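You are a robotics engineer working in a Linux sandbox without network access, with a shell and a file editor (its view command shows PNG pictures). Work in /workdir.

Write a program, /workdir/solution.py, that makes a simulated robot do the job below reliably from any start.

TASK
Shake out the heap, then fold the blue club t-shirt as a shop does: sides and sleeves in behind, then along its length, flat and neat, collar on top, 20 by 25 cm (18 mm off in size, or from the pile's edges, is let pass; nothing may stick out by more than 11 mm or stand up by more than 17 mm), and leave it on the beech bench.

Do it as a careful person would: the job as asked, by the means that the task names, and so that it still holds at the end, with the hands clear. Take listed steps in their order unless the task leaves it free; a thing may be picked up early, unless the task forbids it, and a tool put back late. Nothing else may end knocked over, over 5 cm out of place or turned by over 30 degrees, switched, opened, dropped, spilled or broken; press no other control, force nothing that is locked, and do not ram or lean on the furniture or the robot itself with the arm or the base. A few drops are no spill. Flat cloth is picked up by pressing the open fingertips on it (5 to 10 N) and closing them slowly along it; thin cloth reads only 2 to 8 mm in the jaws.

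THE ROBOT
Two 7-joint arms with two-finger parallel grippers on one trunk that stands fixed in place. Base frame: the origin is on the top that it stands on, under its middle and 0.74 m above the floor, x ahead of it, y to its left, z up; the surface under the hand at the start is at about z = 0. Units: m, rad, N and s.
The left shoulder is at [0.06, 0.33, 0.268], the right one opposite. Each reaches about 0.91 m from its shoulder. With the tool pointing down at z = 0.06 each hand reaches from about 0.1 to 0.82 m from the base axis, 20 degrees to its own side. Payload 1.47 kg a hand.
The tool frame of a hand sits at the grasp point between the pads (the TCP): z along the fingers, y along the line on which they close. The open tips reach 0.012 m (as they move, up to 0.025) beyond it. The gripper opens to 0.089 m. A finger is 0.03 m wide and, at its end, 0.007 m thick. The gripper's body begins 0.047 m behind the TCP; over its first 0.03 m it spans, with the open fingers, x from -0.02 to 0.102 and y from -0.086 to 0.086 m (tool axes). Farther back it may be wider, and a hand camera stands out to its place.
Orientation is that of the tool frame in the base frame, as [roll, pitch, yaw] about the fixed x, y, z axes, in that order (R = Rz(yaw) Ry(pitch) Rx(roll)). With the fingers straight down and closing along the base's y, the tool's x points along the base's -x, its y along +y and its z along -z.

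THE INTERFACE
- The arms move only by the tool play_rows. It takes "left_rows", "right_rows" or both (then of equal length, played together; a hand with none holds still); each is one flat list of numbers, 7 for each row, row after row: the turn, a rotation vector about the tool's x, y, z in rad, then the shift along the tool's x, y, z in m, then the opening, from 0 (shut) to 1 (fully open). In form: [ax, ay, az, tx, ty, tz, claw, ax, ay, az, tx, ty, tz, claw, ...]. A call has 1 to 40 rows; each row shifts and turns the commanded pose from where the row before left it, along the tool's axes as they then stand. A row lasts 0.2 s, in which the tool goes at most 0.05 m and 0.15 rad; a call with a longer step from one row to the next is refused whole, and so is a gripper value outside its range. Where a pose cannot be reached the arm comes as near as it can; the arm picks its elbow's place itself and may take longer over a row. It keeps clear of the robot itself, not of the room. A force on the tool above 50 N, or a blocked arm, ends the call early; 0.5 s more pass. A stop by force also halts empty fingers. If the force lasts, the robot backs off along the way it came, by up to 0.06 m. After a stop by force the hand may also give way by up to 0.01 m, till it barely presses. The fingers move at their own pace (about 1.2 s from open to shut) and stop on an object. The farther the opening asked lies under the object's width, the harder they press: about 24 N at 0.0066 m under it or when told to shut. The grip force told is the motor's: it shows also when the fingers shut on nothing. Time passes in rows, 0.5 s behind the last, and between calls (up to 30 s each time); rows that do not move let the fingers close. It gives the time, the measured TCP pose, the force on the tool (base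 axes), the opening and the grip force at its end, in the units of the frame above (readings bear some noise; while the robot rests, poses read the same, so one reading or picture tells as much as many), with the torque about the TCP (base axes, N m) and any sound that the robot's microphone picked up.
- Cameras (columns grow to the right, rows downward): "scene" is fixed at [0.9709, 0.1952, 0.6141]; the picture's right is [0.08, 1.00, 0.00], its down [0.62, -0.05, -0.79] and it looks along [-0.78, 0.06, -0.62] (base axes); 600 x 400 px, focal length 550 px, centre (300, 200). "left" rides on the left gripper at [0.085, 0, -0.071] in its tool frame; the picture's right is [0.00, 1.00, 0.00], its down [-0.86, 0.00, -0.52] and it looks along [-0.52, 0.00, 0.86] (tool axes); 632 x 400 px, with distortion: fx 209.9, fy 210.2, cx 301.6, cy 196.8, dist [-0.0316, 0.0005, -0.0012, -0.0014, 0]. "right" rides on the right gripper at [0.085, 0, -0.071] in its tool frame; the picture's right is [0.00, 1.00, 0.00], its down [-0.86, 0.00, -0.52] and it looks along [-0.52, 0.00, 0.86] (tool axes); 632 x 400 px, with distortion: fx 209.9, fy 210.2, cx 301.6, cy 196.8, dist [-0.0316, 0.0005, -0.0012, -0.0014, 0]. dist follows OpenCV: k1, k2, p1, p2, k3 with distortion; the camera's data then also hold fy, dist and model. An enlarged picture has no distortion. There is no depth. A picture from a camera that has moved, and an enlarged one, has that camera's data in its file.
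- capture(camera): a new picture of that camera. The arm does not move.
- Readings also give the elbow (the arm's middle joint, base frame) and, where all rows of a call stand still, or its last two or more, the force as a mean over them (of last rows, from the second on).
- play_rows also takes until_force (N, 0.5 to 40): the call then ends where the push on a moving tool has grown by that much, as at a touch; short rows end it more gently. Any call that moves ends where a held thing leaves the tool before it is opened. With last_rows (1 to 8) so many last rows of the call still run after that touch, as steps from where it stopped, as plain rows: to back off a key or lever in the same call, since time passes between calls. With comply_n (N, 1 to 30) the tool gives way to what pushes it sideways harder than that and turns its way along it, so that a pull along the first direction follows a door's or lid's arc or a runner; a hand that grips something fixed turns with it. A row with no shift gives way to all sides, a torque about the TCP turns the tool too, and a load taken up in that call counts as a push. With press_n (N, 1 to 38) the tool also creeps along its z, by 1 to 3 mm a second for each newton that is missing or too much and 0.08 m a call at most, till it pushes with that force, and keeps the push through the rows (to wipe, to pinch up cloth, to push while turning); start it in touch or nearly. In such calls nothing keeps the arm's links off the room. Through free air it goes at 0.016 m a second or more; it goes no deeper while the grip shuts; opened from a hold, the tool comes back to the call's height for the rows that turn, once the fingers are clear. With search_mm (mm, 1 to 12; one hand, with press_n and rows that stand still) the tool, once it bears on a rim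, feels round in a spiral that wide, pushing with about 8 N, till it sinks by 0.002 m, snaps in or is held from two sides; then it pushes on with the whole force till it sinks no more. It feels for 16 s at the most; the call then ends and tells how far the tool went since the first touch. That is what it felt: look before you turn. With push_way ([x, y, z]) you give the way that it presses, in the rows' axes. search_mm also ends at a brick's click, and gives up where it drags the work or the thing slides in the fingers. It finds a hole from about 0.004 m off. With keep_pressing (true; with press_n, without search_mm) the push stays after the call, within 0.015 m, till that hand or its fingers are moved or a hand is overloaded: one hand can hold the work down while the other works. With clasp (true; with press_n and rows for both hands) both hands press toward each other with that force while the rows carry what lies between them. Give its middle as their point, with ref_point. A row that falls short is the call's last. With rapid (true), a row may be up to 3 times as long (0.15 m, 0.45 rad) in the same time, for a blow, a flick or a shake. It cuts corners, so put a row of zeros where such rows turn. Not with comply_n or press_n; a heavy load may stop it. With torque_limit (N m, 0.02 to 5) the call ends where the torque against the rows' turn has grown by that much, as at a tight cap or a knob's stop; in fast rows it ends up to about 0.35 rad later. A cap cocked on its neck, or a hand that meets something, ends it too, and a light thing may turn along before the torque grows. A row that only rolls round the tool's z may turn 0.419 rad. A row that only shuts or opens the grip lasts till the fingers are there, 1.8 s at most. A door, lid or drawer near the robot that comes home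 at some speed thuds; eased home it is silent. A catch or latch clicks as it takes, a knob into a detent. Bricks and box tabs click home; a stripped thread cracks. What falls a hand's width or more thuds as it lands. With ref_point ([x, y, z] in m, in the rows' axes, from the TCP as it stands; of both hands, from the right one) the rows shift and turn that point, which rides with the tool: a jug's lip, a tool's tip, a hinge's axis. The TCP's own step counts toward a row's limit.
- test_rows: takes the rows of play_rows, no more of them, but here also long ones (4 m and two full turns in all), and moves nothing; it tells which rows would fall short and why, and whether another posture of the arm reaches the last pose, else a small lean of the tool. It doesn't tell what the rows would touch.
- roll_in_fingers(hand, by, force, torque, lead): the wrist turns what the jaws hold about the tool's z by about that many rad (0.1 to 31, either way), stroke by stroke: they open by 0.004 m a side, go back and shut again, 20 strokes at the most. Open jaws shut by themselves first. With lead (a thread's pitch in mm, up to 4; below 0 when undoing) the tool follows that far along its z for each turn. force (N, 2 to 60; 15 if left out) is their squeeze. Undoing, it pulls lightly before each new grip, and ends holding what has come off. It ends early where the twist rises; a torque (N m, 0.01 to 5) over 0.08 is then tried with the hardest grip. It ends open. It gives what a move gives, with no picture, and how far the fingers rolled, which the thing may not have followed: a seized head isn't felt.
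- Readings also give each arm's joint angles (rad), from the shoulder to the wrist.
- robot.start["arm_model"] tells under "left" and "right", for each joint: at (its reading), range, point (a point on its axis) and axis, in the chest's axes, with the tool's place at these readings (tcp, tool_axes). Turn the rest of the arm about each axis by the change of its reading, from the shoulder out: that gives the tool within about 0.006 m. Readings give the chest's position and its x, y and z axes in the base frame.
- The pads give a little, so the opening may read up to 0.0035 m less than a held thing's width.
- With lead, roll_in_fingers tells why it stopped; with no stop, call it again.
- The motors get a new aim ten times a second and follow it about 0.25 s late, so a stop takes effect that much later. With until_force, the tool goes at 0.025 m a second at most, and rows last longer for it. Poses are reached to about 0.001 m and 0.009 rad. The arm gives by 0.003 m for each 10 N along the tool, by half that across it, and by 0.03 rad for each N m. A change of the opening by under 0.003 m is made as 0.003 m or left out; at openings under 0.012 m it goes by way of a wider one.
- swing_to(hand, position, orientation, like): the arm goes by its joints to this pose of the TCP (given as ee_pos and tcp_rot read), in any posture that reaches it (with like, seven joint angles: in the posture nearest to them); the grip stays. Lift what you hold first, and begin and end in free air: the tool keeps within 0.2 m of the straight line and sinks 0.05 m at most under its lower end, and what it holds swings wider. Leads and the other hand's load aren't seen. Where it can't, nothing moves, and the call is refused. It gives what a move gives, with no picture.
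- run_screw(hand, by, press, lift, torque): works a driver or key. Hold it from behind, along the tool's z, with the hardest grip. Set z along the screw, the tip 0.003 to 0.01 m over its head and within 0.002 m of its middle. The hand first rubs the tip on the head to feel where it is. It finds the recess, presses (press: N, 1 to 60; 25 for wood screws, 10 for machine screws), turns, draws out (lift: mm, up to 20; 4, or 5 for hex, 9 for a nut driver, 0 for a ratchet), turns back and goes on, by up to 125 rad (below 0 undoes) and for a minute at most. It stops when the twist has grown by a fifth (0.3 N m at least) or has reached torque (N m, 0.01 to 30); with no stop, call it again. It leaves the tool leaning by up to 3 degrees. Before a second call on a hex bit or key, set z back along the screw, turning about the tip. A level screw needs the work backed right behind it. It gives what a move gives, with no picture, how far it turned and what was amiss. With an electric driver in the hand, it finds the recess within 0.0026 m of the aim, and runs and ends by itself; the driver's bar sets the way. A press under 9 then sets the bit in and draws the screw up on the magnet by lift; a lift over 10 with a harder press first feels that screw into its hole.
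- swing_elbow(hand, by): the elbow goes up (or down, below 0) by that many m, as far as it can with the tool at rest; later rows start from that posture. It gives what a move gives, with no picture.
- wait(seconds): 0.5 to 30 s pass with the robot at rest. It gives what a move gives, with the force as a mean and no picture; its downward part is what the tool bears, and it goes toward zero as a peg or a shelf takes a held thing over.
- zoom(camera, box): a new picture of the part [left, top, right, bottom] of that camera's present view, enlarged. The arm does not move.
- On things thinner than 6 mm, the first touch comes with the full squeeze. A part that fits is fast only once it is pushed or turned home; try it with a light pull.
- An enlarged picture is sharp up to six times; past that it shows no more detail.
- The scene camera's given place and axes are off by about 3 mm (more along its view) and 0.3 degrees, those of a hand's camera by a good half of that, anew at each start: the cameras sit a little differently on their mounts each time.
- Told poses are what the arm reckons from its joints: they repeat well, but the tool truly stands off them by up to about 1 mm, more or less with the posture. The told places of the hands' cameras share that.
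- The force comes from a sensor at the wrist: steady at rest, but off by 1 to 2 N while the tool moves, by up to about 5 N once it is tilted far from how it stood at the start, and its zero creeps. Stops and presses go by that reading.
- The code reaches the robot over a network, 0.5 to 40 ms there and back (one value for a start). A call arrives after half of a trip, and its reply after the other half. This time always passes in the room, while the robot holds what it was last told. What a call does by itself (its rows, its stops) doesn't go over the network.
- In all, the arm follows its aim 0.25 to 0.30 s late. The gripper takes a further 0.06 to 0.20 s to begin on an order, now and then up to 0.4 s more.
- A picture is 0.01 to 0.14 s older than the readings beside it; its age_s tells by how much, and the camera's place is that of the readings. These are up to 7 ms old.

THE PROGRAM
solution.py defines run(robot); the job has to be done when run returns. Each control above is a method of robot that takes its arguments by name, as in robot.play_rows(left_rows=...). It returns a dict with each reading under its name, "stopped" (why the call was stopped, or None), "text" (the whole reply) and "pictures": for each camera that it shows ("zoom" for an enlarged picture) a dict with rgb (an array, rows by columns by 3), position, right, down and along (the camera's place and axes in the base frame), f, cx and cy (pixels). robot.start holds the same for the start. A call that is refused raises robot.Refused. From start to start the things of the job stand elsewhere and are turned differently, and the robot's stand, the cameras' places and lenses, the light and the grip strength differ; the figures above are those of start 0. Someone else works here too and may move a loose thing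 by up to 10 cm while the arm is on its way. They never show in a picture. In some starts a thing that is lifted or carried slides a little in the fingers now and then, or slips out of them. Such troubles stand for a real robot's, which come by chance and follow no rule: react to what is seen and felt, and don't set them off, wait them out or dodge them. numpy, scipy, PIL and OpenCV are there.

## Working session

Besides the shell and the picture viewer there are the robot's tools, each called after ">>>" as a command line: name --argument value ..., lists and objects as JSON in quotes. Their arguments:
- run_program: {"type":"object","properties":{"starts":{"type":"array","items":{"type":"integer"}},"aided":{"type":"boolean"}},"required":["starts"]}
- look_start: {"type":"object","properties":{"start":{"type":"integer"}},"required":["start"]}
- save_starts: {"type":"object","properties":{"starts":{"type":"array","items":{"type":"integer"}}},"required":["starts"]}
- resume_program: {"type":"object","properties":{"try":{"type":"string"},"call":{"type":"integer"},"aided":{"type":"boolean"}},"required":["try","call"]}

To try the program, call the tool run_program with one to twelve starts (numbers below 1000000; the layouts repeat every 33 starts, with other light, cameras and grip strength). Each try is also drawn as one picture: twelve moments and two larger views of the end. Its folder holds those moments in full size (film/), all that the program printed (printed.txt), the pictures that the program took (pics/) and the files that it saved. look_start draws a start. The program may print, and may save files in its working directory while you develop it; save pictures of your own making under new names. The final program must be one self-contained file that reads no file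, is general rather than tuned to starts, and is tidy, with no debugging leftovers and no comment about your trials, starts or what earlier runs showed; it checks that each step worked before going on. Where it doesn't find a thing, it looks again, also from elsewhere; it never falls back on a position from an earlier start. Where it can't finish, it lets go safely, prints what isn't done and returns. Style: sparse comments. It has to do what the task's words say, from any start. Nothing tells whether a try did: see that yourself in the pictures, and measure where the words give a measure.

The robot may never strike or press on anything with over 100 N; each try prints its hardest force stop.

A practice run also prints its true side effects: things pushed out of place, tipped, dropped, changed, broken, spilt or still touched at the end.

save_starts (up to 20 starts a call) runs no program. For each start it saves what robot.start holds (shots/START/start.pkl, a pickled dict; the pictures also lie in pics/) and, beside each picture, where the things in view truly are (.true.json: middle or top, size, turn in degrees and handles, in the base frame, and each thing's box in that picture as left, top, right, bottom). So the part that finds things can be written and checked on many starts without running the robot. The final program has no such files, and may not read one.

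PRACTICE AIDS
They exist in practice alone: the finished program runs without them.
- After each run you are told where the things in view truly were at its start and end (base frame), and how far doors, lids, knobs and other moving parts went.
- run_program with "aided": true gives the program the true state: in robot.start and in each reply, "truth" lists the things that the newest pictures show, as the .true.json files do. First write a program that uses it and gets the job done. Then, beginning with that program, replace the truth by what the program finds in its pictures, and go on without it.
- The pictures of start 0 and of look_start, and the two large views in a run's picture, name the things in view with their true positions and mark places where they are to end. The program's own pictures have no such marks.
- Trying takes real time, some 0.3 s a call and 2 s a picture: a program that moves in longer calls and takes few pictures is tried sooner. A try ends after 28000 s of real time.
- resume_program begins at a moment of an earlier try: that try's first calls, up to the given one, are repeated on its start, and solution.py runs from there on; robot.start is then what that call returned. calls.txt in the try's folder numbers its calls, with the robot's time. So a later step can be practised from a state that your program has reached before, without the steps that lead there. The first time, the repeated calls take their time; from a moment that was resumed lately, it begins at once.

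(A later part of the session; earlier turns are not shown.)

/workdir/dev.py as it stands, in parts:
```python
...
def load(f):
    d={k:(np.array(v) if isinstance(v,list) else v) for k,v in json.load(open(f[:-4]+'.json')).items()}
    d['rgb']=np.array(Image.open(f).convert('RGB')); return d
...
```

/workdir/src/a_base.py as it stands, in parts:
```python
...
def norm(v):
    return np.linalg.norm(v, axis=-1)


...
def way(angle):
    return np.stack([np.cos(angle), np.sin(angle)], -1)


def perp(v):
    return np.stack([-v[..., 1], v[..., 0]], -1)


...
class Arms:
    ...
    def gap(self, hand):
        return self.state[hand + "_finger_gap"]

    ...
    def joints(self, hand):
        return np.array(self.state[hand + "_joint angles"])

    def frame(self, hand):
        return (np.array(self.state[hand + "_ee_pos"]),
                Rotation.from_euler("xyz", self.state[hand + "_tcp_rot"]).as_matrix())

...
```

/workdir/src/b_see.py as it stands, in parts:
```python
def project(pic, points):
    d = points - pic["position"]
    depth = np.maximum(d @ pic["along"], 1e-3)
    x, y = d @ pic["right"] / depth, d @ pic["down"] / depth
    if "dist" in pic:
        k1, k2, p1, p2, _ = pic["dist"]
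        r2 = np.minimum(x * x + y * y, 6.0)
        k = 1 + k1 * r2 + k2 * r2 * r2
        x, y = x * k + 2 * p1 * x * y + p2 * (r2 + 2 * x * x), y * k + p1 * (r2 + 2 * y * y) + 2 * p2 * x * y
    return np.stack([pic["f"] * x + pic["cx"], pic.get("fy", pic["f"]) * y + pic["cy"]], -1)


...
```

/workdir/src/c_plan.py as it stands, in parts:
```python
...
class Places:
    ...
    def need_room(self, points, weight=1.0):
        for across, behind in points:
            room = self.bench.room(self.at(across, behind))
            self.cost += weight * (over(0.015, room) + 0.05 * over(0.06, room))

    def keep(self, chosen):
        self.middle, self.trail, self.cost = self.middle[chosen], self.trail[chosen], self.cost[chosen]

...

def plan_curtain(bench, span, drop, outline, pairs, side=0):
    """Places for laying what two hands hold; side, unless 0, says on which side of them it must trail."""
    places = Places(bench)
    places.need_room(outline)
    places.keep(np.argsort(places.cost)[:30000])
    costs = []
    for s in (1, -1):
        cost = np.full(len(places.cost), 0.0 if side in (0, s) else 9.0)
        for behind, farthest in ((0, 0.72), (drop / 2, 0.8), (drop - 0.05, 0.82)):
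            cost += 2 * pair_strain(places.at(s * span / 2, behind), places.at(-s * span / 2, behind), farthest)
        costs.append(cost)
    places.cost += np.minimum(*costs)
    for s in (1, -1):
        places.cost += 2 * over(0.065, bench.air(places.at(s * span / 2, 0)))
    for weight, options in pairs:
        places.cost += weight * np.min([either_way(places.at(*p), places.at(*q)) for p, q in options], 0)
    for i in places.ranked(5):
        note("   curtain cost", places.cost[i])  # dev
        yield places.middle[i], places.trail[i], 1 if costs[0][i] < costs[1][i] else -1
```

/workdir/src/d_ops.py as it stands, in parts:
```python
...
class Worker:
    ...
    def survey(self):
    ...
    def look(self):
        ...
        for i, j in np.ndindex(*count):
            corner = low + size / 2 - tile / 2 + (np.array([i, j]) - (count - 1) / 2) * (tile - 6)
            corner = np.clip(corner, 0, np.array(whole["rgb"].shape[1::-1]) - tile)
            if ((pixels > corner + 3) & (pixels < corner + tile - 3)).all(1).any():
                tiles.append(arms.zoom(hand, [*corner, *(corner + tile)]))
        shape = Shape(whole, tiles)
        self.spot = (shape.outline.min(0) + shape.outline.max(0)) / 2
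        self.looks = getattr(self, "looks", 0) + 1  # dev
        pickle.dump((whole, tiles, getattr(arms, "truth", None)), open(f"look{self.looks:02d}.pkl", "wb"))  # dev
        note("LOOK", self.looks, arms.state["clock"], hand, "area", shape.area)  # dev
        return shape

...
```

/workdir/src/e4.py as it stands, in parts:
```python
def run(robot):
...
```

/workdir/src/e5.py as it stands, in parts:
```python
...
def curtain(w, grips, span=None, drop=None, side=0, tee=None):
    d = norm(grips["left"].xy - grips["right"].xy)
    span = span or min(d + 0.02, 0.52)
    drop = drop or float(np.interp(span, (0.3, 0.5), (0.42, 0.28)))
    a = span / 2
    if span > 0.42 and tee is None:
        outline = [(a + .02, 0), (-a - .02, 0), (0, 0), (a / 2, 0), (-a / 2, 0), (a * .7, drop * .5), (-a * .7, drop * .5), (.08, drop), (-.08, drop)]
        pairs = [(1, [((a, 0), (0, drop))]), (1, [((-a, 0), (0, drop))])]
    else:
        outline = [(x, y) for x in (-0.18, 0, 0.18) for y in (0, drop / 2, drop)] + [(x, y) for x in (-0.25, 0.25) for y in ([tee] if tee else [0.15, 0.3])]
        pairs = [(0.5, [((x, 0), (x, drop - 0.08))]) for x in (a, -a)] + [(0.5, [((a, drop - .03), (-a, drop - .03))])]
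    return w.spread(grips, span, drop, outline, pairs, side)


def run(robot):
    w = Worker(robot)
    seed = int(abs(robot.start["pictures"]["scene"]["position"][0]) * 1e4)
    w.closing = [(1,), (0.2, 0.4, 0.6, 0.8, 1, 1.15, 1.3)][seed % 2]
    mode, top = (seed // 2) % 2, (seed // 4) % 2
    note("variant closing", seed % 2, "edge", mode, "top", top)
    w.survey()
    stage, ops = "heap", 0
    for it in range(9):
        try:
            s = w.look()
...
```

```bash
cd /workdir; cat dev.py t_plan.py; ls runs; ls runs/007_start14 runs/007_start14/pics; cat src/kin.py; head -c 1500 runs/007_start14/pics/*001*.json
```

```text
import json,glob,pickle,numpy as np,cv2
from PIL import Image
def load(f):
    d={k:(np.array(v) if isinstance(v,list) else v) for k,v in json.load(open(f[:-4]+'.json')).items()}
    d['rgb']=np.array(Image.open(f).convert('RGB')); return d
def save(im,f='pics/m.png'): Image.fromarray(np.ascontiguousarray(im).astype(np.uint8)).save(f)
def grid(ims,cols):
    h=max(i.shape[0] for i in ims); w=max(i.shape[1] for i in ims)
    W=np.zeros((h*((len(ims)+cols-1)//cols),w*cols,3),np.uint8)
    for k,i in enumerate(ims):
        if i.ndim==2: i=np.dstack([i]*3)
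        W[(k//cols)*h:(k//cols)*h+i.shape[0],(k%cols)*w:(k%cols)*w+i.shape[1]]=i
    return W
from dev import *
import sys,time
exec(''.join(open(f'src/{f}.py').read() for f in ('a_base','b_see','c_plan','d_ops')).replace('open("log.txt", "a")','sys.stdout'))
ims=[]
for d in sorted(glob.glob(sys.argv[1])):
    fs=[f for f in sorted(glob.glob(d+'/pics/*.png')) if not f.split('/')[-1].startswith('000') and 'zoom' not in f and 'scene' not in f][:4]
    B=Bench([load(f) for f in fs])
    v=np.ascontiguousarray(np.dstack([B.solid*120,B.free*120,B.shirt*255]).astype(np.uint8))
    P=lambda p: tuple(int(x) for x in B.grid.index(p)[::-1])
    t=time.time()
    for h,c in (('left',(255,255,0)),('right',(255,0,255))):
        e,b=plan_cone(B,h); cv2.arrowedLine(v,P(e+.52*b),P(e),c,1)
    for span,drop,c in ((.5,.28,(0,255,255)),(.3,.43,(255,255,255))):
        a=span/2
        if span>.4:
            outline = [(a + .02, 0), (-a - .02, 0), (0, 0), (a / 2, 0), (-a / 2, 0), (a * .7, drop * .5), (-a * .7, drop * .5), (.08, drop), (-.08, drop)]
            pairs = [(1, [((a, 0), (0, drop))]), (1, [((-a, 0), (0, drop))])]
        else:
            outline = [(x, y) for x in (-0.18, 0, 0.18) for y in (0, drop / 2, drop)] + [(x, y) for x in (-0.25, 0.25) for y in ([0.33])]
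            pairs = [(0.5, [((x, 0), (x, drop - 0.08))]) for x in (a, -a)] + [(0.5, [((a, drop - .03), (-a, drop - .03))])]
        e,b,s=next(plan_curtain(B,span,drop,outline,pairs))
        cv2.line(v,P(e+a*perp(b)),P(e-a*perp(b)),c,1); cv2.line(v,P(e),P(e+drop*b),c,1)
        for x,y in outline: cv2.circle(v,P(e+x*perp(b)+y*b),1,c,1)
    ims+=[v[::-1,::-1]]
print(time.time()-t)
save(grid(ims,4))
002_start1
004_start0
005_start0
005_start13
005_start14
005_start9
006_start0
006_start1
006_start10
006_start14
006_start19
006_start2
006_start28
006_start29
006_start3
006_start31
006_start32
006_start8
007_start1
007_start12
007_start14
007_start19
007_start29
007_start3
007_start31
007_start32
runs/007_start14:
calls.txt
film
film.png
log.txt
pics
printed.txt
solution.py

runs/007_start14/pics:
000_left.json
000_left.png
000_right.json
000_right.png
000_scene.json
000_scene.png
002_left.json
002_left.png
003_right.json
003_right.png
006_left.json
006_left.png
007_right.json
007_right.png
class Arm:
    def __init__(self, model, chest):
        self.q0 = np.array(model["at"])
        self.lim = np.array(model["range"])
        self.pt = np.array(model["point"]) + chest
        self.ax = np.array([unit(a) for a in model["axis"]])
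        self.tcp = np.array(model["tcp"]) + chest
        self.R = Rot.from_matrix(np.array(model["tool_axes"]).T).as_matrix()
        self.K = np.array([np.cross(np.eye(3), a) for a in self.ax])
        self.K2 = self.K @ self.K

    def fk(self, q):
        d = (q - self.q0)[:, None, None]
        turns = np.eye(3) + np.sin(d) * self.K + (1 - np.cos(d)) * self.K2
        R, t = np.eye(3), np.zeros(3)
        pts, axs = np.empty((7, 3)), np.empty((7, 3))
        for i in range(7):
            pts[i], axs[i] = R @ self.pt[i] + t, R @ self.ax[i]
            R = R @ turns[i]
            t = pts[i] - R @ self.pt[i]
        return R @ self.tcp + t, R @ self.R, pts, axs

    def ik(self, p, R, q, rest=None, steps=60, margin=0.08):
        q = np.array(q, float)
        for i in range(steps):
            p0, R0, pts, axs = self.fk(q)
            e = np.r_[p - p0, 0.3 * cv2.Rodrigues(R @ R0.T)[0].ravel()]
            err = np.linalg.norm(e)
            if err < 5e-4 and (rest is None or i > steps // 3):
                break
            J = np.vstack([np.cross(axs, p0 - pts).T, 0.3 * axs.T])
            Ji = J.T @ np.linalg.inv(J @ J.T + 3e-4 * np.eye(6))
            dq = Ji @ e
            if rest is not None and i < steps * 2 // 3:
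                dq += 0.2 * (np.eye(7) - Ji @ J) @ (rest - q)
            q = np.clip(q + dq / max(1, np.abs(dq).max() / 0.4), self.lim[:, 0] + margin, self.lim[:, 1] - margin)
        return q, errhead: cannot open 'runs/007_start14/pics/*001*.json' for reading: No such file or directory
```

```bash
cd /workdir; cat > mock.py <<'EOF'
"""kinematic stand-in robot, only to catch python errors"""
from dev import *
import sys
from scipy.spatial.transform import Rotation as Ro
class Refused(Exception): pass
class Mock:
    Refused=Refused
    def __init__(s,run,start,paint):
        s.start=pickle.load(open(f'shots/{start}/start.pkl','rb'))
        s.st={k:v for k,v in s.start.items() if k!='pictures'}
        s.survey=[load(f) for f in sorted(glob.glob(run+'/pics/*.png')) if not f.split('/')[-1].startswith('000') and 'zoom' not in f and 'scene' not in f][:4]
        s.paint=paint; s.n=0; s.yaw={}
        for h,sg in (('left',1),('right',-1)):
            p=np.array(s.st[h+'_ee_pos']); s.yaw[h]=np.arctan2(p[1]-.33*sg,p[0]-.06)+sg*s.st[h+'_joint angles'][6]
    def fr(s,h): return np.array(s.st[h+'_ee_pos']),Ro.from_euler('xyz',s.st[h+'_tcp_rot']).as_matrix()
    def reply(s,**k):
        d=dict(s.st); d.update(stopped=None,text='',pictures={}); d.update(k); return d
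    def play_rows(s,left_rows=None,right_rows=None,rapid=False,**o):
        for h,rows,sg in (('left',left_rows,1),('right',right_rows,-1)):
            if rows is None: continue
            rows=np.array(rows).reshape(-1,7); assert len(rows)<=40 and np.isfinite(rows).all()
            p,R=s.fr(h)
            for r in rows:
                k=3 if rapid else 1
                assert np.linalg.norm(r[:3])<=.15*k+1e-6 and np.linalg.norm(r[3:6])<=.05*k+1e-6,(h,r)
                assert 0<=r[6]<=1
                p=p+R@r[3:6]; s.yaw[h]+=(R@r[:3])[2]; R=R@Ro.from_rotvec(r[:3]).as_matrix()
            s.st[h+'_ee_pos']=list(p); s.st[h+'_tcp_rot']=list(Ro.from_matrix(R).as_euler('xyz'))
            s.st[h+'_finger_gap']=max(rows[-1,6]*.089,.002)
            s.st[h+'_joint angles']=[0,-.3,0,1.9,0,1.4,sg*(s.yaw[h]-np.arctan2(p[1]-.33*sg,p[0]-.06))]
        s.st['clock']+=.2*len(rows)+.5
        return s.reply()
    def test_rows(s,**k): return s.reply()
    def wait(s,seconds): s.st['clock']+=seconds; return s.reply()
    def swing_to(s,**k): return s.reply()
    def swing_elbow(s,**k): return s.reply()
    def cam(s,h):
        p,R=s.fr(h)
        return dict(position=p+R@[.085,0,-.071],right=R@[0,1.,0],down=R@[-.856,0,-.517],along=R@[-.517,0,.856],f=210.,cx=301.6,cy=196.8)
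    def render(s,c):
        v,u=np.indices((400,632))+.5
        d=c['along']+((u-c['cx'])/c['f'])[...,None]*c['right']+((v-c['cy'])/c['f'])[...,None]*c['down']
        t=(0.004-c['position'][2])/np.minimum(d[...,2],-1e-3)
        c['rgb']=s.paint(s,(c['position']+t[...,None]*d)[...,:2]); return c
    def capture(s,camera):
        if camera!='scene' and s.survey: pic=s.survey.pop(0)
        else: s.n+=1; pic=s.render(s.cam('left' if camera=='scene' else camera))
        return s.reply(pictures={camera:pic},**({'truth':s.truth} if hasattr(s,'truth') else {}))
    def zoom(s,camera,box):
        assert box[0]>=0 and box[1]>=0 and box[2]<=632 and box[3]<=400,box
        c=s.cam(camera); k=min(632/(box[2]-box[0]),400/(box[3]-box[1]))
        c.update(f=210*k,cx=316+(301.6-(box[0]+box[2])/2)*k,cy=200+(196.8-(box[1]+box[3])/2)*k)
        return s.reply(pictures={'zoom':s.render(c)})
EOF
cat > t_mock5.py <<'EOF'
from mock import *
import time
src=''.join(open(f'src/{f}.py').read() for f in ('a_base','b_see','c_plan','d_ops','e5')).replace('open("log.txt", "a")','open("/tmp/log.txt","w")').replace('open(f"look','open(f"/tmp/look')
exec(src)
W0=Worker.__init__
def W1(s,r): W0(s,r); r.w=s
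Worker.__init__=W1
T=np.array([(-.16,-.21),(.16,-.21),(.16,.06),(.2,.04),(.25,.15),(.16,.21),(-.16,.21),(-.25,.15),(-.2,.04),(-.16,.06)])
def paint(r,xy):
    if getattr(r,'k',None)!=r.n:
        r.k=r.n; a=np.random.rand()*6.28; R=np.array([way(a),perp(way(a))]); r.P=T@R*(0.5 if r.n==1 else 1)+r.w.spot
        r.truth=[dict(name='t-shirt',lies_open=.7,own_corners=[[*r.P[i],0] for i in (0,1,4,7)],neck=[*(r.P[5]+r.P[6])/2,0])]
    m=np.zeros((2000,2000),np.uint8); cv2.fillPoly(m,[((r.P+1)*1000).astype(np.int32)],1)
    i=np.clip((xy+1)*1000,0,1999).astype(int)
    return np.where(m[i[...,1],i[...,0]][...,None]>0,[40,70,150],[200,170,120]).astype(np.uint8)
for st in (14,3):
    t=time.time(); run(Mock(f'runs/007_start{st}',st,paint)); print(st,time.time()-t)
EOF
python3 t_mock5.py; grep -v play /tmp/log.txt | cut -c1-150 | tail -40
```

```text
[0] variant closing 0 edge 1 top 0
[0] LOOK 1 6.1 left area 0.038
[0] TRUTH 0.7 [[np.float64(0.5979704190618347), np.float64(0.1729100352797115), 0], [np.float64(0.6149025175921481), np.float64(0.3320115878785462), 0
[0]    cone cost 0.0
[0]   trail left 0.003 [[0.584, 0.189, 0.008, -0.883, 0.0, 0.0, 0.5], [0.506, 0.252, 0.25, -0.883, 0.0, -0.0, 0.0], [0.501, 0.515, 0.58, -1.963, 0.387Traceback (most recent call last):
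  File "/workdir/t_mock5.py", line 17, in <module>
    t=time.time(); run(Mock(f'runs/007_start{st}',st,paint)); print(st,time.time()-t)
                   ~~~^^^^^^^^^^^^^^^^^^^^^^^^^^^^^^^^^^^^^^
  File "<string>", line 769, in run
  File "<string>", line 730, in single
  File "<string>", line 648, in trail
  File "<string>", line 610, in pinch
  File "<string>", line 152, in move
  File "<string>", line 124, in play
  File "/workdir/mock.py", line 31, in play_rows
    s.st['clock']+=.2*len(rows)+.5
                      ~~~^^^^^^
TypeError: object of type 'NoneType' has no len()
```

```bash
cd /workdir; sed -i "s/s.st\['clock'\]+=.2\*len(rows)+.5/s.st['clock']+=.2*len(left_rows or right_rows)\/7+.5/" mock.py; python3 t_mock5.py; grep -v play /tmp/log.txt | cut -c1-110 | tail -40
```

```text
14 7.351352214813232
3 6.9377195835113525
[7]   taut 0.448 0.428 0.498 [0.0, 0.0, 0.0] [0.0, 0.0, 0.0]
[7] LOOK 7 120.3 left area 0.153
[7] TRUTH 0.7 [[np.float64(0.6807088797877554), np.float64(0.18000177262844064), 0], [np.float64(0.49749192180
[7] variant closing 1 edge 1 top 0
[8] LOOK 1 6.9 right area 0.038
[8] TRUTH 0.7 [[np.float64(0.2552314432315801), np.float64(-0.05630900338033734), 0], [np.float64(0.3054025423
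[8]    cone cost 0.0
[8]   trail right 0.001 [[0.246, -0.038, 0.008, 2.015, 0.0, 0.0, 0.5], [0.343, -0.062, 0.25, 2.015, 0.0, 0.0, 
[9] LOOK 2 26.7 left area 0.154
[9] TRUTH 0.7 [[np.float64(0.5710929928967793), np.float64(0.09204882659029531), 0], [np.float64(0.26316086011
[9] cone length 0.544
[9]    cone cost 0.001
[9]   trail left 0.002 [[0.553, 0.082, 0.008, -2.655, 0.0, 0.0, 0.5], [0.468, 0.029, 0.25, -2.655, 0.0, -0.0, 
[9] LOOK 3 46.3 left area 0.154
[9] TRUTH 0.7 [[np.float64(0.10741325059484028), np.float64(-0.2573791728743091), 0], [np.float64(0.4230753801
[9] cone length 0.543
[10]    curtain cost 0.025
[10]   spread 0.021 [0.34, -0.27] [0.707, 0.707] 1 0.115
[10]   taut 0.52 0.501 0.57 [0.0, 0.0, 0.0] [0.0, 0.0, 0.0]
[11] LOOK 4 67.0 right area 0.153
[11] TRUTH 0.7 [[np.float64(0.3637301858368216), np.float64(0.0820467380020945), 0], [np.float64(0.17504258612
[11] hem cost 0.028
[11]    curtain cost 0.229
[11]   spread 0.0 [0.34, 0.045] [0.259, -0.966] 1 -0.678
[11]   taut 0.3 0.284 0.35 [0.0, 0.0, 0.0] [0.0, 0.0, 0.0]
[12] LOOK 5 87.5 right area 0.154
[12] TRUTH 0.7 [[np.float64(0.38639125083040265), np.float64(0.10117123894767838), 0], [np.float64(0.138807934
[12] top cost 0.06
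[12] hem cost 0.0
[12]    curtain cost 0.229
[12]   spread 0.0 [0.34, 0.045] [0.259, -0.966] 1 -0.424
[12]   taut 0.3 0.284 0.35 [0.0, 0.0, 0.0] [0.0, 0.0, 0.0]
[13] LOOK 6 108.0 right area 0.153
[13] TRUTH 0.7 [[np.float64(0.3781727565849116), np.float64(-0.4261027767725381), 0], [np.float64(0.6449883034
[13] top cost 0.0
[13]    curtain cost 0.183
[13]   spread 0.027 [0.58, -0.135] [-0.924, -0.383] -1 1.381
[13]   taut 0.27 0.266 0.32 [0.0, 0.0, 0.0] [0.0, 0.0, 0.0]
[14] LOOK 7 128.7 right area 0.153
[14] TRUTH 0.7 [[np.float64(0.526672167641595), np.float64(-0.4387627153841469), 0], [np.float64(0.63871316980
```

```bash
cd /workdir; python3 t_plan.py 'runs/007_*' | tail -3; python3 - <<'EOF'
from dev import *
im=np.array(Image.open('pics/m.png')); print(im.shape)
EOF
cat shots/3/pics/000_scene.true.json | head -c 2500
```

```text
[7]    curtain cost 0.069
[7]    curtain cost 0.247
0.6919801235198975
(500, 1440, 3)
{"time_s": 0.0, "things": [{"name": "beech bench", "top": [0.009, -0.153, 0.0], "size": [1.28, 0.85], "yaw": -45.0}, {"name": "blue club t-shirt", "centre": [0.18, 0.05, 0.032], "corners": [[0.244, 0.139, 0.058], [0.085, 0.097, 0.009], [0.164, -0.089, 0.004], [0.276, 0.004, 0.008]], "top_z": 0.094, "own_corners": [[0.153, 0.108, 0.002], [0.184, 0.039, 0.001], [0.153, -0.068, 0.001], [0.096, 0.054, 0.001]], "lies_open": 0.18, "neck": [0.116, -0.051, 0.003], "box": [209, 253, 347, 364]}]}
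```

View /workdir/pics/m.png

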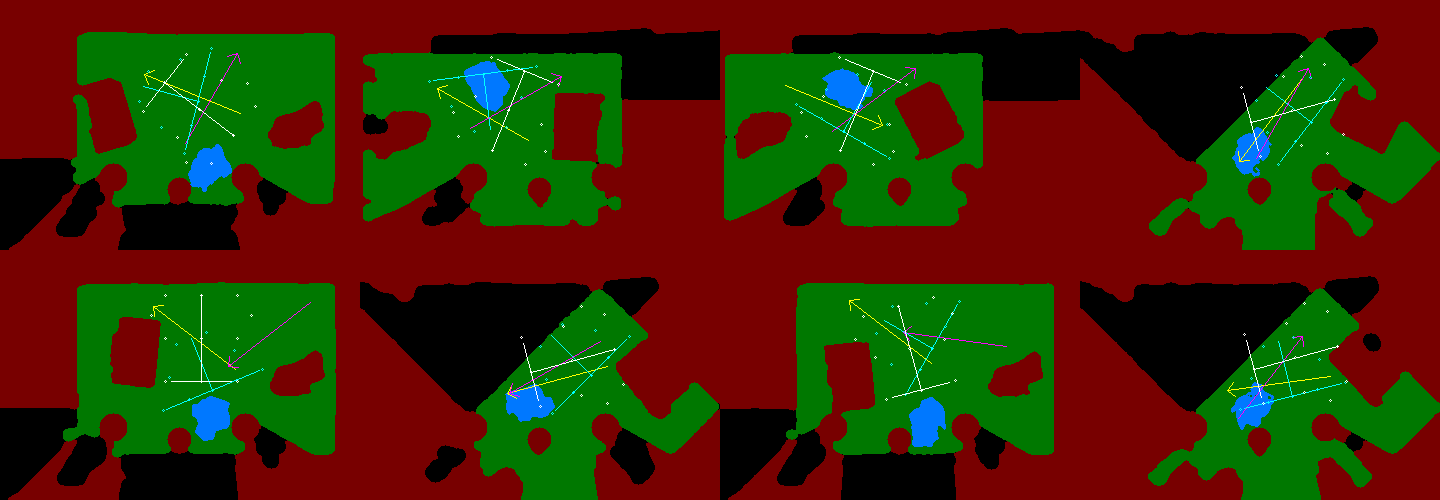

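```bash
cd /workdir; python3 - <<'EOF'
import re
s=open('src/c_plan.py').read()
s=s.replace('''def plan_curtain(bench, span, drop, outline, pairs, side=0):''','''def plan_curtain(bench, span, drop, outline, sleeves, pairs, side=0):''')
s=s.replace('''    places.need_room(outline)
    places.keep(np.argsort(places.cost)[:30000])''','''    places.need_room(outline, 3)
    places.need_room(sleeves, 0.7)
    places.keep(np.argsort(places.cost)[:30000])''')
open('src/c_plan.py','w').write(s)
s=open('src/d_ops.py').read()
s=s.replace('span, drop, outline, pairs, side','span, drop, outline, sleeves, pairs, side')
open('src/d_ops.py','w').write(s)
s=open('src/e5.py').read()
s=s.replace('''outline = [(x, y) for x in (-0.18, 0, 0.18) for y in (0, drop / 2, drop)] + [(x, y) for x in (-0.25, 0.25) for y in ([tee] if tee else [0.15, 0.3])]''','''outline = [(x, y) for x in (-0.15, 0, 0.15) for y in (0, drop / 2, drop - 0.02)]
        sleeves = [(x, y) for x in (-0.24, 0.24) for y in ([tee] if tee else [0.15, 0.3])]''')
s=s.replace('''        pairs = [(1, [((a, 0), (0, drop))])''','''        sleeves = []
        pairs = [(1, [((a, 0), (0, drop))])''')
s=s.replace('span, drop, outline, pairs, side','span, drop, outline, sleeves, pairs, side')
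s=s.replace("pairs = [(0.5, [((x, 0)","pairs = [(0.3, [((x, 0)").replace("+ [(0.5, [((a, drop - .03)","+ [(0.3, [((a, drop - .03)")
open('src/e5.py','w').write(s)
s=open('t_plan.py').read()
s=s.replace("outline = [(x, y) for x in (-0.18, 0, 0.18) for y in (0, drop / 2, drop)] + [(x, y) for x in (-0.25, 0.25) for y in ([0.33])]","outline = [(x, y) for x in (-0.15, 0, 0.15) for y in (0, drop / 2, drop-.02)]; sleeves=[(x, y) for x in (-0.24, 0.24) for y in ([0.33])]")
s=s.replace("        a=span/2\n","        a=span/2; sleeves=[]\n").replace("outline,pairs","outline,sleeves,pairs").replace("in outline:","in outline+sleeves:").replace("0.5, [","0.3, [")
open('t_plan.py','w').write(s)
EOF
python3 t_plan.py 'runs/007_*' | grep curtain | paste - -; python3 t_mock5.py
```

```text
[1]    curtain cost 0.0	[1]    curtain cost 0.0
[2]    curtain cost 0.0	[2]    curtain cost 0.04
[2]    curtain cost 0.0	[3]    curtain cost 0.05
[3]    curtain cost 0.123	[4]    curtain cost 0.225
[4]    curtain cost 0.0	[5]    curtain cost 0.04
[5]    curtain cost 0.046	[5]    curtain cost 0.141
[6]    curtain cost 0.0	[6]    curtain cost 0.019
[7]    curtain cost 0.086	[7]    curtain cost 0.309
14 7.628584623336792
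3 6.53960394859314
```

View /workdir/pics/m.png

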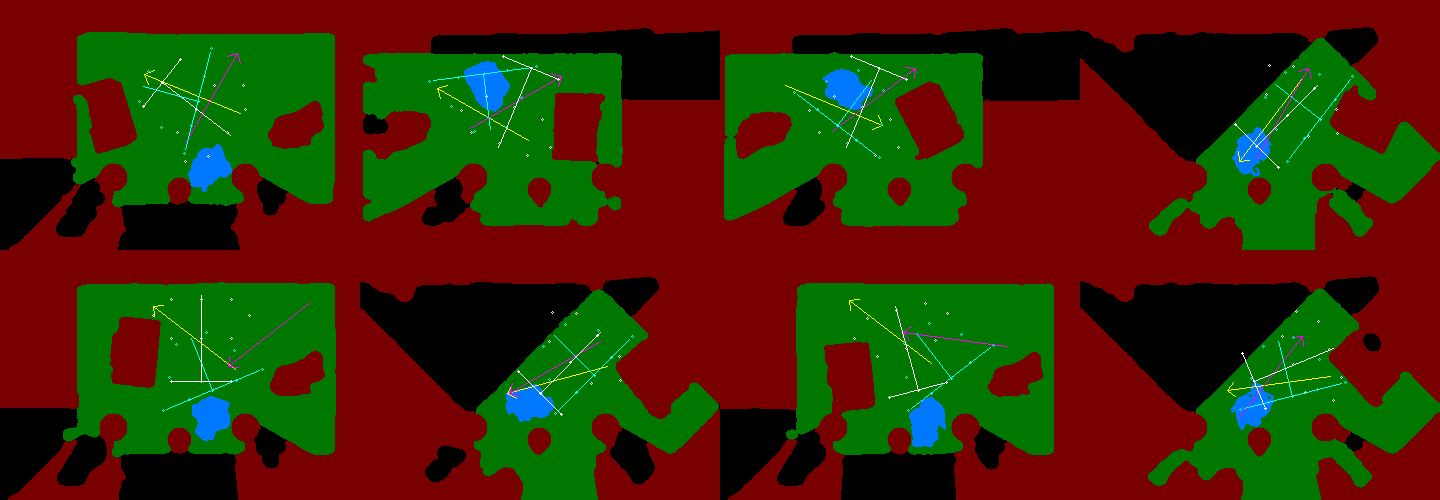

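```bash
cd /workdir; cat src/a_base.py src/b_see.py src/c_plan.py src/d_ops.py src/e5.py > solution.py
```

```text
(no output)
```

>>> run_program --starts '[0,9,12,13,1,4,5,7,8,2,3,6]' --aided true

```text
start 0: the program ran to its end; ended at 168 s after 113 calls; force stops 0; side effects: none; picture: runs/008_start0/film.png
truly, at the start (base frame, m): beech bench top [0.248, 0.235, 0.0], turned -90.0 degrees; blue club t-shirt middle [0.516, 0.24, 0.032], its own corners (two of the hem, then the upper outer ends) [[0.579, 0.253, 0.002], [0.505, 0.238, 0.001], [0.408, 0.292, 0.001], [0.54, 0.32, 0.001]], the middle of its top edge [0.433, 0.324, 0.003], 18% lying open; landing pad middle [0.293, 0.663, 0.024], its own corners [[0.285, 0.669, 0.001], [0.367, 0.575, 0.01], [0.304, 0.612, 0.09], [0.189, 0.777, 0.001]], 19% lying open; shirt tub middle [0.375, -0.159, 0.043], turned -25.0 degrees
truly, at the end (base frame, m): beech bench top [0.248, 0.235, 0.0], turned -90.0 degrees; blue club t-shirt middle [0.339, 0.216, 0.007], its own corners (two of the hem, then the upper outer ends) [[0.609, 0.354, 0.002], [0.552, 0.007, 0.006], [0.159, 0.039, 0.028], [0.266, 0.404, 0.011]], the middle of its top edge [0.254, 0.213, 0.002], 78% lying open; shirt tub middle [0.371, -0.164, 0.043], turned -25.0 degrees

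start 9: the program ran to its end; ended at 173 s after 125 calls; force stops 3, the hardest at 50 N; side effects: none; picture: runs/008_start9/film.png
truly, at the start (base frame, m): beech bench top [0.248, 0.235, 0.0], turned -90.0 degrees; blue club t-shirt middle [0.496, 0.238, 0.03], its own corners (two of the hem, then the upper outer ends) [[0.453, 0.171, 0.002], [0.52, 0.22, 0.005], [0.574, 0.201, 0.001], [0.395, 0.213, 0.001]], the middle of its top edge [0.549, 0.324, 0.009], 17% lying open; shirt tub middle [0.331, -0.162, 0.043], turned -26.0 degrees; landing pad middle [0.293, 0.663, 0.024], its own corners [[0.285, 0.669, 0.001], [0.367, 0.575, 0.01], [0.304, 0.612, 0.09], [0.189, 0.777, 0.001]], 19% lying open
truly, at the end (base frame, m): beech bench top [0.248, 0.235, 0.0], turned -90.0 degrees; blue club t-shirt middle [0.488, 0.155, 0.01], its own corners (two of the hem, then the upper outer ends) [[0.359, 0.077, 0.002], [0.568, 0.028, 0.012], [0.64, 0.211, 0.024], [0.303, 0.34, 0.003]], the middle of its top edge [0.588, 0.327, 0.002], 60% lying open; shirt tub middle [0.32, -0.183, 0.043], turned -25.0 degrees

start 12: the program ran to its end; ended at 166 s after 111 calls; force stops 0; side effects: none; picture: runs/008_start12/film.png
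truly, at the start (base frame, m): beech bench top [0.248, 0.235, 0.0], turned -90.0 degrees; blue club t-shirt middle [0.516, 0.251, 0.032], its own corners (two of the hem, then the upper outer ends) [[0.56, 0.298, 0.002], [0.508, 0.243, 0.001], [0.398, 0.232, 0.001], [0.489, 0.33, 0.001]], the middle of its top edge [0.399, 0.273, 0.003], 18% lying open; shirt tub middle [0.324, -0.165, 0.043], turned -1.0 degrees; landing pad middle [0.293, 0.663, 0.024], its own corners [[0.285, 0.669, 0.001], [0.367, 0.575, 0.01], [0.304, 0.612, 0.09], [0.189, 0.777, 0.001]], 19% lying open
truly, at the end (base frame, m): beech bench top [0.248, 0.235, 0.0], turned -90.0 degrees; blue club t-shirt middle [0.319, 0.169, 0.007], its own corners (two of the hem, then the upper outer ends) [[0.59, 0.28, 0.016], [0.51, -0.04, 0.017], [0.188, -0.037, 0.033], [0.251, 0.446, 0.011]], the middle of its top edge [0.262, 0.169, 0.005], 77% lying open; shirt tub middle [0.269, -0.165, 0.043], turned -8.0 degrees

start 13: the program ran to its end; ended at 169 s after 126 calls; force stops 1, the hardest at 50 N; side effects: none; picture: runs/008_start13/film.png
truly, at the start (base frame, m): beech bench top [0.248, 0.235, 0.0], turned -90.0 degrees; blue club t-shirt middle [0.498, 0.238, 0.03], its own corners (two of the hem, then the upper outer ends) [[0.466, 0.164, 0.002], [0.524, 0.224, 0.005], [0.58, 0.214, 0.001], [0.402, 0.196, 0.001]], the middle of its top edge [0.535, 0.332, 0.009], 18% lying open; shirt tub middle [0.297, -0.211, 0.043], turned 8.0 degrees; landing pad middle [0.293, 0.663, 0.024], its own corners [[0.285, 0.669, 0.001], [0.367, 0.575, 0.01], [0.304, 0.612, 0.09], [0.189, 0.777, 0.001]], 19% lying open
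truly, at the end (base frame, m): beech bench top [0.248, 0.235, 0.0], turned -90.0 degrees; blue club t-shirt middle [0.439, 0.126, 0.009], its own corners (two of the hem, then the upper outer ends) [[0.636, 0.127, 0.011], [0.47, -0.093, 0.02], [0.193, 0.06, 0.002], [0.509, 0.201, 0.002]], the middle of its top edge [0.298, 0.294, 0.002], 67% lying open; shirt tub middle [0.29, -0.223, 0.043], turned 6.0 degrees

start 1: the program ran to its end; ended at 163 s after 103 calls; force stops 0; side effects: none; picture: runs/008_start1/film.png
truly, at the start (base frame, m): beech bench top [0.352, -0.135, 0.0], turned 90.0 degrees; blue club t-shirt middle [0.108, -0.142, 0.03], its own corners (two of the hem, then the upper outer ends) [[0.186, -0.126, 0.002], [0.105, -0.111, 0.005], [0.08, -0.06, 0.001], [0.197, -0.197, 0.001]], the middle of its top edge [0.009, -0.164, 0.009], 17% lying open; landing pad middle [0.307, -0.563, 0.024], its own corners [[0.316, -0.569, 0.001], [0.233, -0.475, 0.01], [0.296, -0.512, 0.09], [0.411, -0.677, 0.001]], 19% lying open; shirt tub middle [0.368, 0.315, 0.043], turned -163.0 degrees
truly, at the end (base frame, m): beech bench top [0.352, -0.135, 0.0], turned 90.0 degrees; blue club t-shirt middle [0.349, -0.038, 0.007], its own corners (two of the hem, then the upper outer ends) [[0.497, 0.231, 0.008], [0.634, -0.086, 0.006], [0.274, -0.187, 0.019], [0.181, 0.097, 0.001]], the middle of its top edge [0.209, -0.13, 0.002], 81% lying open; shirt tub middle [0.368, 0.315, 0.043], turned -163.0 degrees

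start 4: the program ran to its end; ended at 155 s after 113 calls; force stops 0; side effects: none; picture: runs/008_start4/film.png
truly, at the start (base frame, m): beech bench top [0.352, -0.135, 0.0], turned 90.0 degrees; blue club t-shirt middle [0.109, -0.144, 0.03], its own corners (two of the hem, then the upper outer ends) [[0.188, -0.154, 0.002], [0.115, -0.114, 0.005], [0.109, -0.058, 0.001], [0.175, -0.225, 0.001]], the middle of its top edge [0.008, -0.132, 0.009], 17% lying open; landing pad middle [0.308, -0.563, 0.024], its own corners [[0.316, -0.569, 0.001], [0.233, -0.475, 0.01], [0.296, -0.512, 0.09], [0.411, -0.677, 0.001]], 19% lying open; shirt tub middle [0.368, 0.285, 0.043], turned 155.0 degrees
truly, at the end (base frame, m): beech bench top [0.352, -0.135, 0.0], turned 90.0 degrees; blue club t-shirt middle [0.356, -0.059, 0.007], its own corners (two of the hem, then the upper outer ends) [[0.649, -0.032, 0.014], [0.405, 0.14, 0.002], [0.263, 0.051, 0.012], [0.396, -0.331, 0.003]], the middle of its top edge [0.177, -0.151, 0.002], 73% lying open; shirt tub middle [0.368, 0.285, 0.043], turned 155.0 degrees

start 5: the program ran to its end; ended at 153 s after 103 calls; force stops 0; side effects: none; picture: runs/008_start5/film.png
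truly, at the start (base frame, m): beech bench top [0.352, -0.135, 0.0], turned 90.0 degrees; blue club t-shirt middle [0.121, -0.145, 0.032], its own corners (two of the hem, then the upper outer ends) [[0.177, -0.113, 0.002], [0.111, -0.15, 0.001], [0.002, -0.127, 0.001], [0.12, -0.061, 0.001]], the middle of its top edge [0.016, -0.089, 0.003], 18% lying open; landing pad middle [0.307, -0.563, 0.024], its own corners [[0.316, -0.569, 0.001], [0.233, -0.475, 0.01], [0.296, -0.512, 0.09], [0.411, -0.677, 0.001]], 19% lying open
truly, at the end (base frame, m): beech bench top [0.352, -0.135, 0.0], turned 90.0 degrees; blue club t-shirt middle [0.286, 0.014, 0.014], its own corners (two of the hem, then the upper outer ends) [[0.34, 0.222, 0.002], [0.482, 0.044, 0.006], [0.311, -0.251, 0.007], [0.246, 0.09, 0.008]], the middle of its top edge [0.248, -0.015, 0.005], 44% lying open; shirt tub middle [0.328, 0.386, 0.043], turned -174.0 degrees

start 7: the program ran to its end; ended at 173 s after 103 calls; force stops 1, the hardest at 51 N; side effects: none; picture: runs/008_start7/film.png
truly, at the start (base frame, m): beech bench top [0.352, -0.135, 0.0], turned 90.0 degrees; blue club t-shirt middle [0.098, -0.151, 0.03], its own corners (two of the hem, then the upper outer ends) [[0.035, -0.199, 0.002], [0.114, -0.176, 0.005], [0.159, -0.212, 0.001], [-0.006, -0.14, 0.001]], the middle of its top edge [0.177, -0.088, 0.009], 18% lying open; landing pad middle [0.308, -0.563, 0.024], its own corners [[0.316, -0.569, 0.001], [0.233, -0.475, 0.01], [0.296, -0.512, 0.09], [0.411, -0.677, 0.001]], 19% lying open; shirt tub middle [0.454, 0.258, 0.043], turned -174.0 degrees
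truly, at the end (base frame, m): beech bench top [0.352, -0.135, 0.0], turned 90.0 degrees; blue club t-shirt middle [0.465, -0.165, 0.009], its own corners (two of the hem, then the upper outer ends) [[0.552, -0.133, 0.002], [0.698, -0.348, 0.007], [0.626, -0.011, 0.001], [0.273, -0.184, 0.044]], the middle of its top edge [0.353, -0.017, 0.002], 59% lying open; shirt tub middle [0.457, 0.258, 0.043], turned -173.0 degrees

start 8: the program ran to its end; ended at 178 s after 124 calls; force stops 1, the hardest at 50 N; side effects: none; picture: runs/008_start8/film.png
truly, at the start (base frame, m): beech bench top [0.352, -0.135, 0.0], turned 90.0 degrees; blue club t-shirt middle [0.101, -0.138, 0.03], its own corners (two of the hem, then the upper outer ends) [[0.116, -0.06, 0.002], [0.072, -0.13, 0.005], [0.015, -0.132, 0.001], [0.186, -0.077, 0.001]], the middle of its top edge [0.084, -0.238, 0.009], 18% lying open; landing pad middle [0.308, -0.563, 0.024], its own corners [[0.316, -0.569, 0.001], [0.233, -0.475, 0.01], [0.296, -0.512, 0.09], [0.411, -0.677, 0.001]], 19% lying open; shirt tub middle [0.325, 0.221, 0.043], turned 152.0 degrees
truly, at the end (base frame, m): beech bench top [0.352, -0.135, 0.0], turned 90.0 degrees; blue club t-shirt middle [0.367, -0.148, 0.008], its own corners (two of the hem, then the upper outer ends) [[0.444, -0.039, 0.002], [0.655, -0.182, 0.007], [0.397, -0.378, 0.013], [0.233, -0.054, 0.03]], the middle of its top edge [0.315, -0.21, 0.007], 67% lying open; shirt tub middle [0.316, 0.23, 0.043], turned 151.0 degrees

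start 2: the program ran to its end; ended at 154 s after 97 calls; force stops 0; side effects: none; picture: runs/008_start2/film.png
truly, at the start (base frame, m): beech bench top [0.009, -0.153, 0.0], turned -45.0 degrees; blue club t-shirt middle [0.197, 0.035, 0.032], its own corners (two of the hem, then the upper outer ends) [[0.245, 0.079, 0.002], [0.189, 0.028, 0.001], [0.078, 0.024, 0.001], [0.176, 0.116, 0.001]], the middle of its top edge [0.082, 0.065, 0.003], 18% lying open
truly, at the end (base frame, m): beech bench top [0.009, -0.153, 0.0], turned -45.0 degrees; blue club t-shirt middle [0.462, -0.101, 0.011], its own corners (two of the hem, then the upper outer ends) [[0.296, -0.067, 0.002], [0.428, 0.023, 0.031], [0.341, -0.149, 0.026], [0.539, -0.324, 0.009]], the middle of its top edge [0.61, -0.201, 0.016], 42% lying open

start 3: the program ran to its end; ended at 170 s after 129 calls; force stops 3, the hardest at 50 N; side effects: none; picture: runs/008_start3/film.png
truly, at the start (base frame, m): beech bench top [0.009, -0.153, 0.0], turned -45.0 degrees; blue club t-shirt middle [0.18, 0.05, 0.032], its own corners (two of the hem, then the upper outer ends) [[0.153, 0.108, 0.002], [0.184, 0.039, 0.001], [0.153, -0.068, 0.001], [0.096, 0.054, 0.001]], the middle of its top edge [0.116, -0.051, 0.003], 18% lying open
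truly, at the end (base frame, m): beech bench top [0.009, -0.153, 0.0], turned -45.0 degrees; blue club t-shirt middle [0.364, -0.108, 0.007], its own corners (two of the hem, then the upper outer ends) [[0.302, 0.062, 0.01], [0.178, 0.022, 0.002], [0.212, -0.283, 0.001], [0.543, -0.089, 0.021]], the middle of its top edge [0.441, -0.289, 0.016], 72% lying open

start 6: the program ran to its end; ended at 157 s after 99 calls; force stops 0; side effects: none; picture: runs/008_start6/film.png
truly, at the start (base frame, m): blue club t-shirt middle [0.19, 0.015, 0.032], its own corners (two of the hem, then the upper outer ends) [[0.248, -0.013, 0.002], [0.18, 0.02, 0.001], [0.136, 0.122, 0.001], [0.258, 0.065, 0.001]], the middle of its top edge [0.175, 0.133, 0.003], 18% lying open
truly, at the end (base frame, m): beech bench top [0.009, -0.153, 0.0], turned -45.0 degrees; blue club t-shirt middle [0.514, -0.226, 0.012], its own corners (two of the hem, then the upper outer ends) [[0.455, -0.155, 0.008], [0.481, -0.124, 0.039], [0.336, -0.144, 0.002], [0.572, -0.396, 0.012]], the middle of its top edge [0.425, -0.371, 0.011], 48% lying open
```

```bash
cd /workdir
for s in 0 9 12 13 1 4 5 7 8 2 3 6; do echo "== $s"; grep -E "variant|TRUTH|TROUBLE|taut|nothing|cone length|!!" runs/008_start$s/log.txt | sed -E 's/\[\[.*\]\] \[[^]]*\]//; s/^\[[0-9]+\] *//' | cut -c1-70 | tr '\n' '|' ; echo; done
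```

```text
== 0
variant closing 1 edge 0 top 1|TRUTH 0.18  heap|TRUTH 0.3  cone|cone length 0.5|taut 0.48 0.46 0.527 [-0.8, -2.2, -0.4] [0.8, 1.9, -0.4]|TRUTH 0.43  curtain|taut 0.3 0.267 0.308 [-0.8, -1.9, -0.6] [0.9, 1.7, -0.1]|TRUTH 0.84  hem|taut 0.47 0.282 0.344 [-0.5, -2.1, -0.6] [1.2, 1.6, 0.7]|TRUTH 0.78  top|taut 0.3 0.317 0.324 [-1.0, -1.9, -0.6] [0.6, 1.8, 0.0]|TRUTH 0.9  hem|taut 0.47 0.319 0.35 [-0.5, -2.3, -0.7] [0.3, 2.4, -0.2]|TRUTH 0.78  top|
== 9
variant closing 0 edge 1 top 0|TRUTH 0.17  heap|TRUTH 0.32  cone|cone length 0.438|TRUTH 0.31  cone2|cone length 0.506|TROUBLE stopped in row 3 (right hand): the force on the tool passed it|TRUTH 0.31  cone2|cone length 0.505|TROUBLE stopped in row 3 (right hand): the force on the tool passed it|TRUTH 0.31  cone2|cone length 0.504|TROUBLE stopped in row 3 (right hand): the force on the tool passed it|TRUTH 0.31  cone2|cone length 0.505|taut 0.484 0.464 0.533 [-0.4, -1.9, -0.3] [0.1, 2.2, -1.1]|TRUTH 0.6  curtain|taut 0.243 0.223 0.223 [-2.7, -5.0, 0.0] [2.5, 4.6, -0.6]|TRUTH 0.62  curtain|taut 0.315 0.295 0.327 [-1.5, -2.1, -0.3] [1.3, 1.7, -0.5]|TRUTH 0.69  curtain|taut 0.265 0.245 0.264 [-2.0, -2.9, -0.1] [1.8, 2.4, -0.1]|
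== 12
variant closing 0 edge 0 top 1|TRUTH 0.18  heap|TRUTH 0.35  cone|cone length 0.513|taut 0.494 0.474 0.534 [0.1, -1.8, 0.2] [0.0, 2.0, -0.5]|TRUTH 0.42  curtain|taut 0.3 0.232 0.252 [-1.8, -2.8, -0.4] [1.3, 2.7, -0.8]|TRUTH 0.55  hem|taut 0.47 0.229 0.336 [-0.8, -2.7, -0.1] [0.5, 2.1, -1.0]|TRUTH 0.54  top|taut 0.3 0.277 0.305 [-0.9, -2.1, -0.1] [1.0, 1.8, -0.7]|TRUTH 0.79  hem|taut 0.47 0.364 0.43 [-0.8, -2.5, 0.0] [0.4, 1.6, -0.5]|TRUTH 0.77  top|
== 13
variant closing 0 edge 1 top 1|TRUTH 0.18  heap|TRUTH 0.31  cone|cone length 0.446|TRUTH 0.4  cone2|cone length 0.482|taut 0.459 0.439 0.495 [-0.7, -2.2, -0.3] [0.2, 1.9, -0.5]|TRUTH 0.47  curtain|taut 0.321 0.301 0.359 [-1.1, -1.9, -0.1] [1.0, 1.9, -0.6]|TROUBLE stopped in row 16 (right hand): the force on the tool passed i|TRUTH 0.78  curtain|TROUBLE stopped in row 10 (left hand): the arm was blocked (upper arm |TRUTH 0.78  curtain|TROUBLE stopped in row 10 (left hand): the arm was blocked (upper arm |TRUTH 0.78  curtain|taut 0.27 0.25 0.262 [-1.9, -2.5, 0.0] [1.6, 2.7, -0.6]|TRUTH 0.68  curtain|taut 0.287 0.267 0.292 [-1.2, -1.8, 0.2] [1.2, 1.8, -0.8]|TRUTH 0.67  curtain|
== 1
variant closing 0 edge 0 top 0|TRUTH 0.17  heap|!! ["right hand out of reach, approached as far as the arm can: row 5 |TRUTH 0.32  cone|cone length 0.466|TRUTH 0.35  cone2|cone length 0.515|taut 0.495 0.475 0.529 [-2.1, -0.5, 0.4] [1.8, 0.8, -0.3]|TRUTH 0.55  curtain|taut 0.328 0.308 0.333 [2.3, -1.7, -0.1] [-2.8, 1.8, -0.3]|TRUTH 0.64  curtain|taut 0.3 0.272 0.297 [-0.6, -1.0, -0.1] [0.5, 1.4, -0.2]|TRUTH 0.69  hem|taut 0.27 0.264 0.3 [1.2, -1.6, -0.2] [-1.2, 1.4, -0.4]|TRUTH 0.81  top|
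== 4
variant closing 1 edge 1 top 1|TRUTH 0.17  heap|TRUTH 0.3  cone|cone length 0.414|TRUTH 0.38  cone2|cone length 0.54|TRUTH 0.37  cone2|cone length 0.547|TRUTH 0.31  cone2|cone length 0.486|taut 0.473 0.453 0.519 [0.5, -1.3, -0.6] [-0.4, 1.4, -0.6]|TRUTH 0.48  curtain|taut 0.341 0.321 0.341 [2.0, -1.8, -0.4] [-1.9, 1.6, -0.5]|TRUTH 0.73  curtain|
== 5
variant closing 0 edge 1 top 1|TRUTH 0.18  heap|TRUTH 0.34  cone|cone length 0.444|TRUTH 0.34  cone2|cone length 0.471|taut 0.449 0.429 0.47 [-0.1, -1.3, 0.0] [-0.2, 1.5, -0.5]|TRUTH 0.47  curtain|taut 0.31 0.29 0.332 [2.4, -0.8, -0.2] [-2.3, 1.1, -0.2]|TRUTH 0.64  curtain|taut 0.3 0.239 0.278 [-0.3, -1.1, -0.9] [0.3, 1.2, -0.5]|TRUTH 0.66  hem|taut 0.47 0.247 0.297 [0.9, -1.1, -0.5] [-1.1, 0.9, -0.3]|TRUTH 0.44  top|
== 7
variant closing 0 edge 0 top 1|TRUTH 0.18  heap|TRUTH 0.28  cone|cone length 0.435|TRUTH 0.36  cone2|cone length 0.541|taut 0.518 0.498 0.524 [0.9, -0.3, -0.4] [-1.8, 0.7, -0.4]|TROUBLE stopped in row 2 (right hand): the force on the tool passed it|TRUTH 0.27  cone2|cone length 0.39|TRUTH 0.18  cone2|cone length 0.272|TRUTH 0.27  cone2|cone length 0.356|TRUTH 0.32  cone2|cone length 0.458|taut 0.448 0.428 0.469 [2.1, -1.1, -0.6] [-2.0, 0.9, -0.6]|TRUTH 0.59  curtain|
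== 8
variant closing 0 edge 0 top 0|TRUTH 0.18  heap|TRUTH 0.3  cone|cone length 0.478|taut 0.457 0.437 0.505 [1.3, -1.3, -0.2] [-1.3, 1.6, -0.6]|TROUBLE stopped in row 3 (right hand): the force on the tool passed it|TRUTH 0.23  cone|cone length 0.515|TRUTH 0.36  cone2|cone length 0.468|taut 0.446 0.426 0.476 [-0.7, -1.8, -0.5] [0.6, 2.3, -0.5]|TRUTH 0.46  curtain|taut 0.284 0.264 0.298 [-0.1, -2.3, 0.3] [-0.1, 2.5, -0.4]|TRUTH 0.77  curtain|taut 0.346 0.326 0.344 [-2.9, -1.5, 0.8] [3.1, 1.2, -0.5]|TRUTH 0.66  curtain|taut 0.326 0.306 0.33 [0.4, -2.0, 0.1] [-0.2, 2.4, -0.4]|TRUTH 0.67  curtain|
== 2
variant closing 1 edge 0 top 0|TRUTH 0.18  heap|TRUTH 0.18  cone|cone length 0.254|TRUTH 0.34  cone2|cone length 0.506|taut 0.488 0.468 0.528 [1.7, -1.9, -0.4] [-1.6, 2.1, -0.2]|TRUTH 0.61  curtain|taut 0.238 0.218 0.222 [-2.2, -1.8, -0.2] [2.4, 2.1, -0.4]|TRUTH 0.6  curtain|taut 0.295 0.275 0.304 [-1.7, -1.7, -0.1] [1.6, 1.6, -0.6]|TRUTH 0.67  curtain|taut 0.382 0.362 0.402 [1.6, -1.5, -0.4] [-1.4, 1.5, -0.1]|TRUTH 0.42  curtain|
== 3
variant closing 1 edge 1 top 0|TRUTH 0.18  heap|TRUTH 0.31  cone|cone length 0.395|TRUTH 0.32  cone2|cone length 0.432|taut 0.411 0.391 0.461 [1.0, -0.8, -0.2] [-0.6, 1.0, -0.5]|TRUTH 0.52  curtain|taut 0.375 0.355 0.386 [2.0, -1.3, -0.6] [-1.3, 1.8, -0.4]|TRUTH 0.67  curtain|taut 0.317 0.297 0.335 [1.8, -1.3, -0.2] [-1.2, 1.7, -0.6]|TRUTH 0.71  curtain|TROUBLE stopped in row 3 (right hand): the force on the tool passed it|TRUTH 0.71  curtain|TROUBLE stopped in row 3 (right hand): the force on the tool passed it|TRUTH 0.72  curtain|TROUBLE stopped in row 3 (right hand): the force on the tool passed it|TRUTH 0.72  curtain|
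== 6
variant closing 1 edge 1 top 1|TRUTH 0.18  heap|TRUTH 0.21  cone|cone length 0.265|TRUTH 0.26  cone2|cone length 0.359|taut 0.339 0.319 0.377 [0.6, -1.8, -0.5] [-0.6, 1.4, -0.4]|TRUTH 0.31  curtain|taut 0.283 0.263 0.336 [0.2, 0.6, -1.1] [0.2, 0.1, -0.3]|TRUTH 0.53  curtain|taut 0.325 0.305 0.356 [0.7, -1.8, -0.7] [-0.7, 1.9, -0.2]|TRUTH 0.6  curtain|taut 0.291 0.271 0.311 [0.5, -1.5, -1.4] [-0.2, 1.6, -0.2]|TRUTH 0.48  curtain|
```

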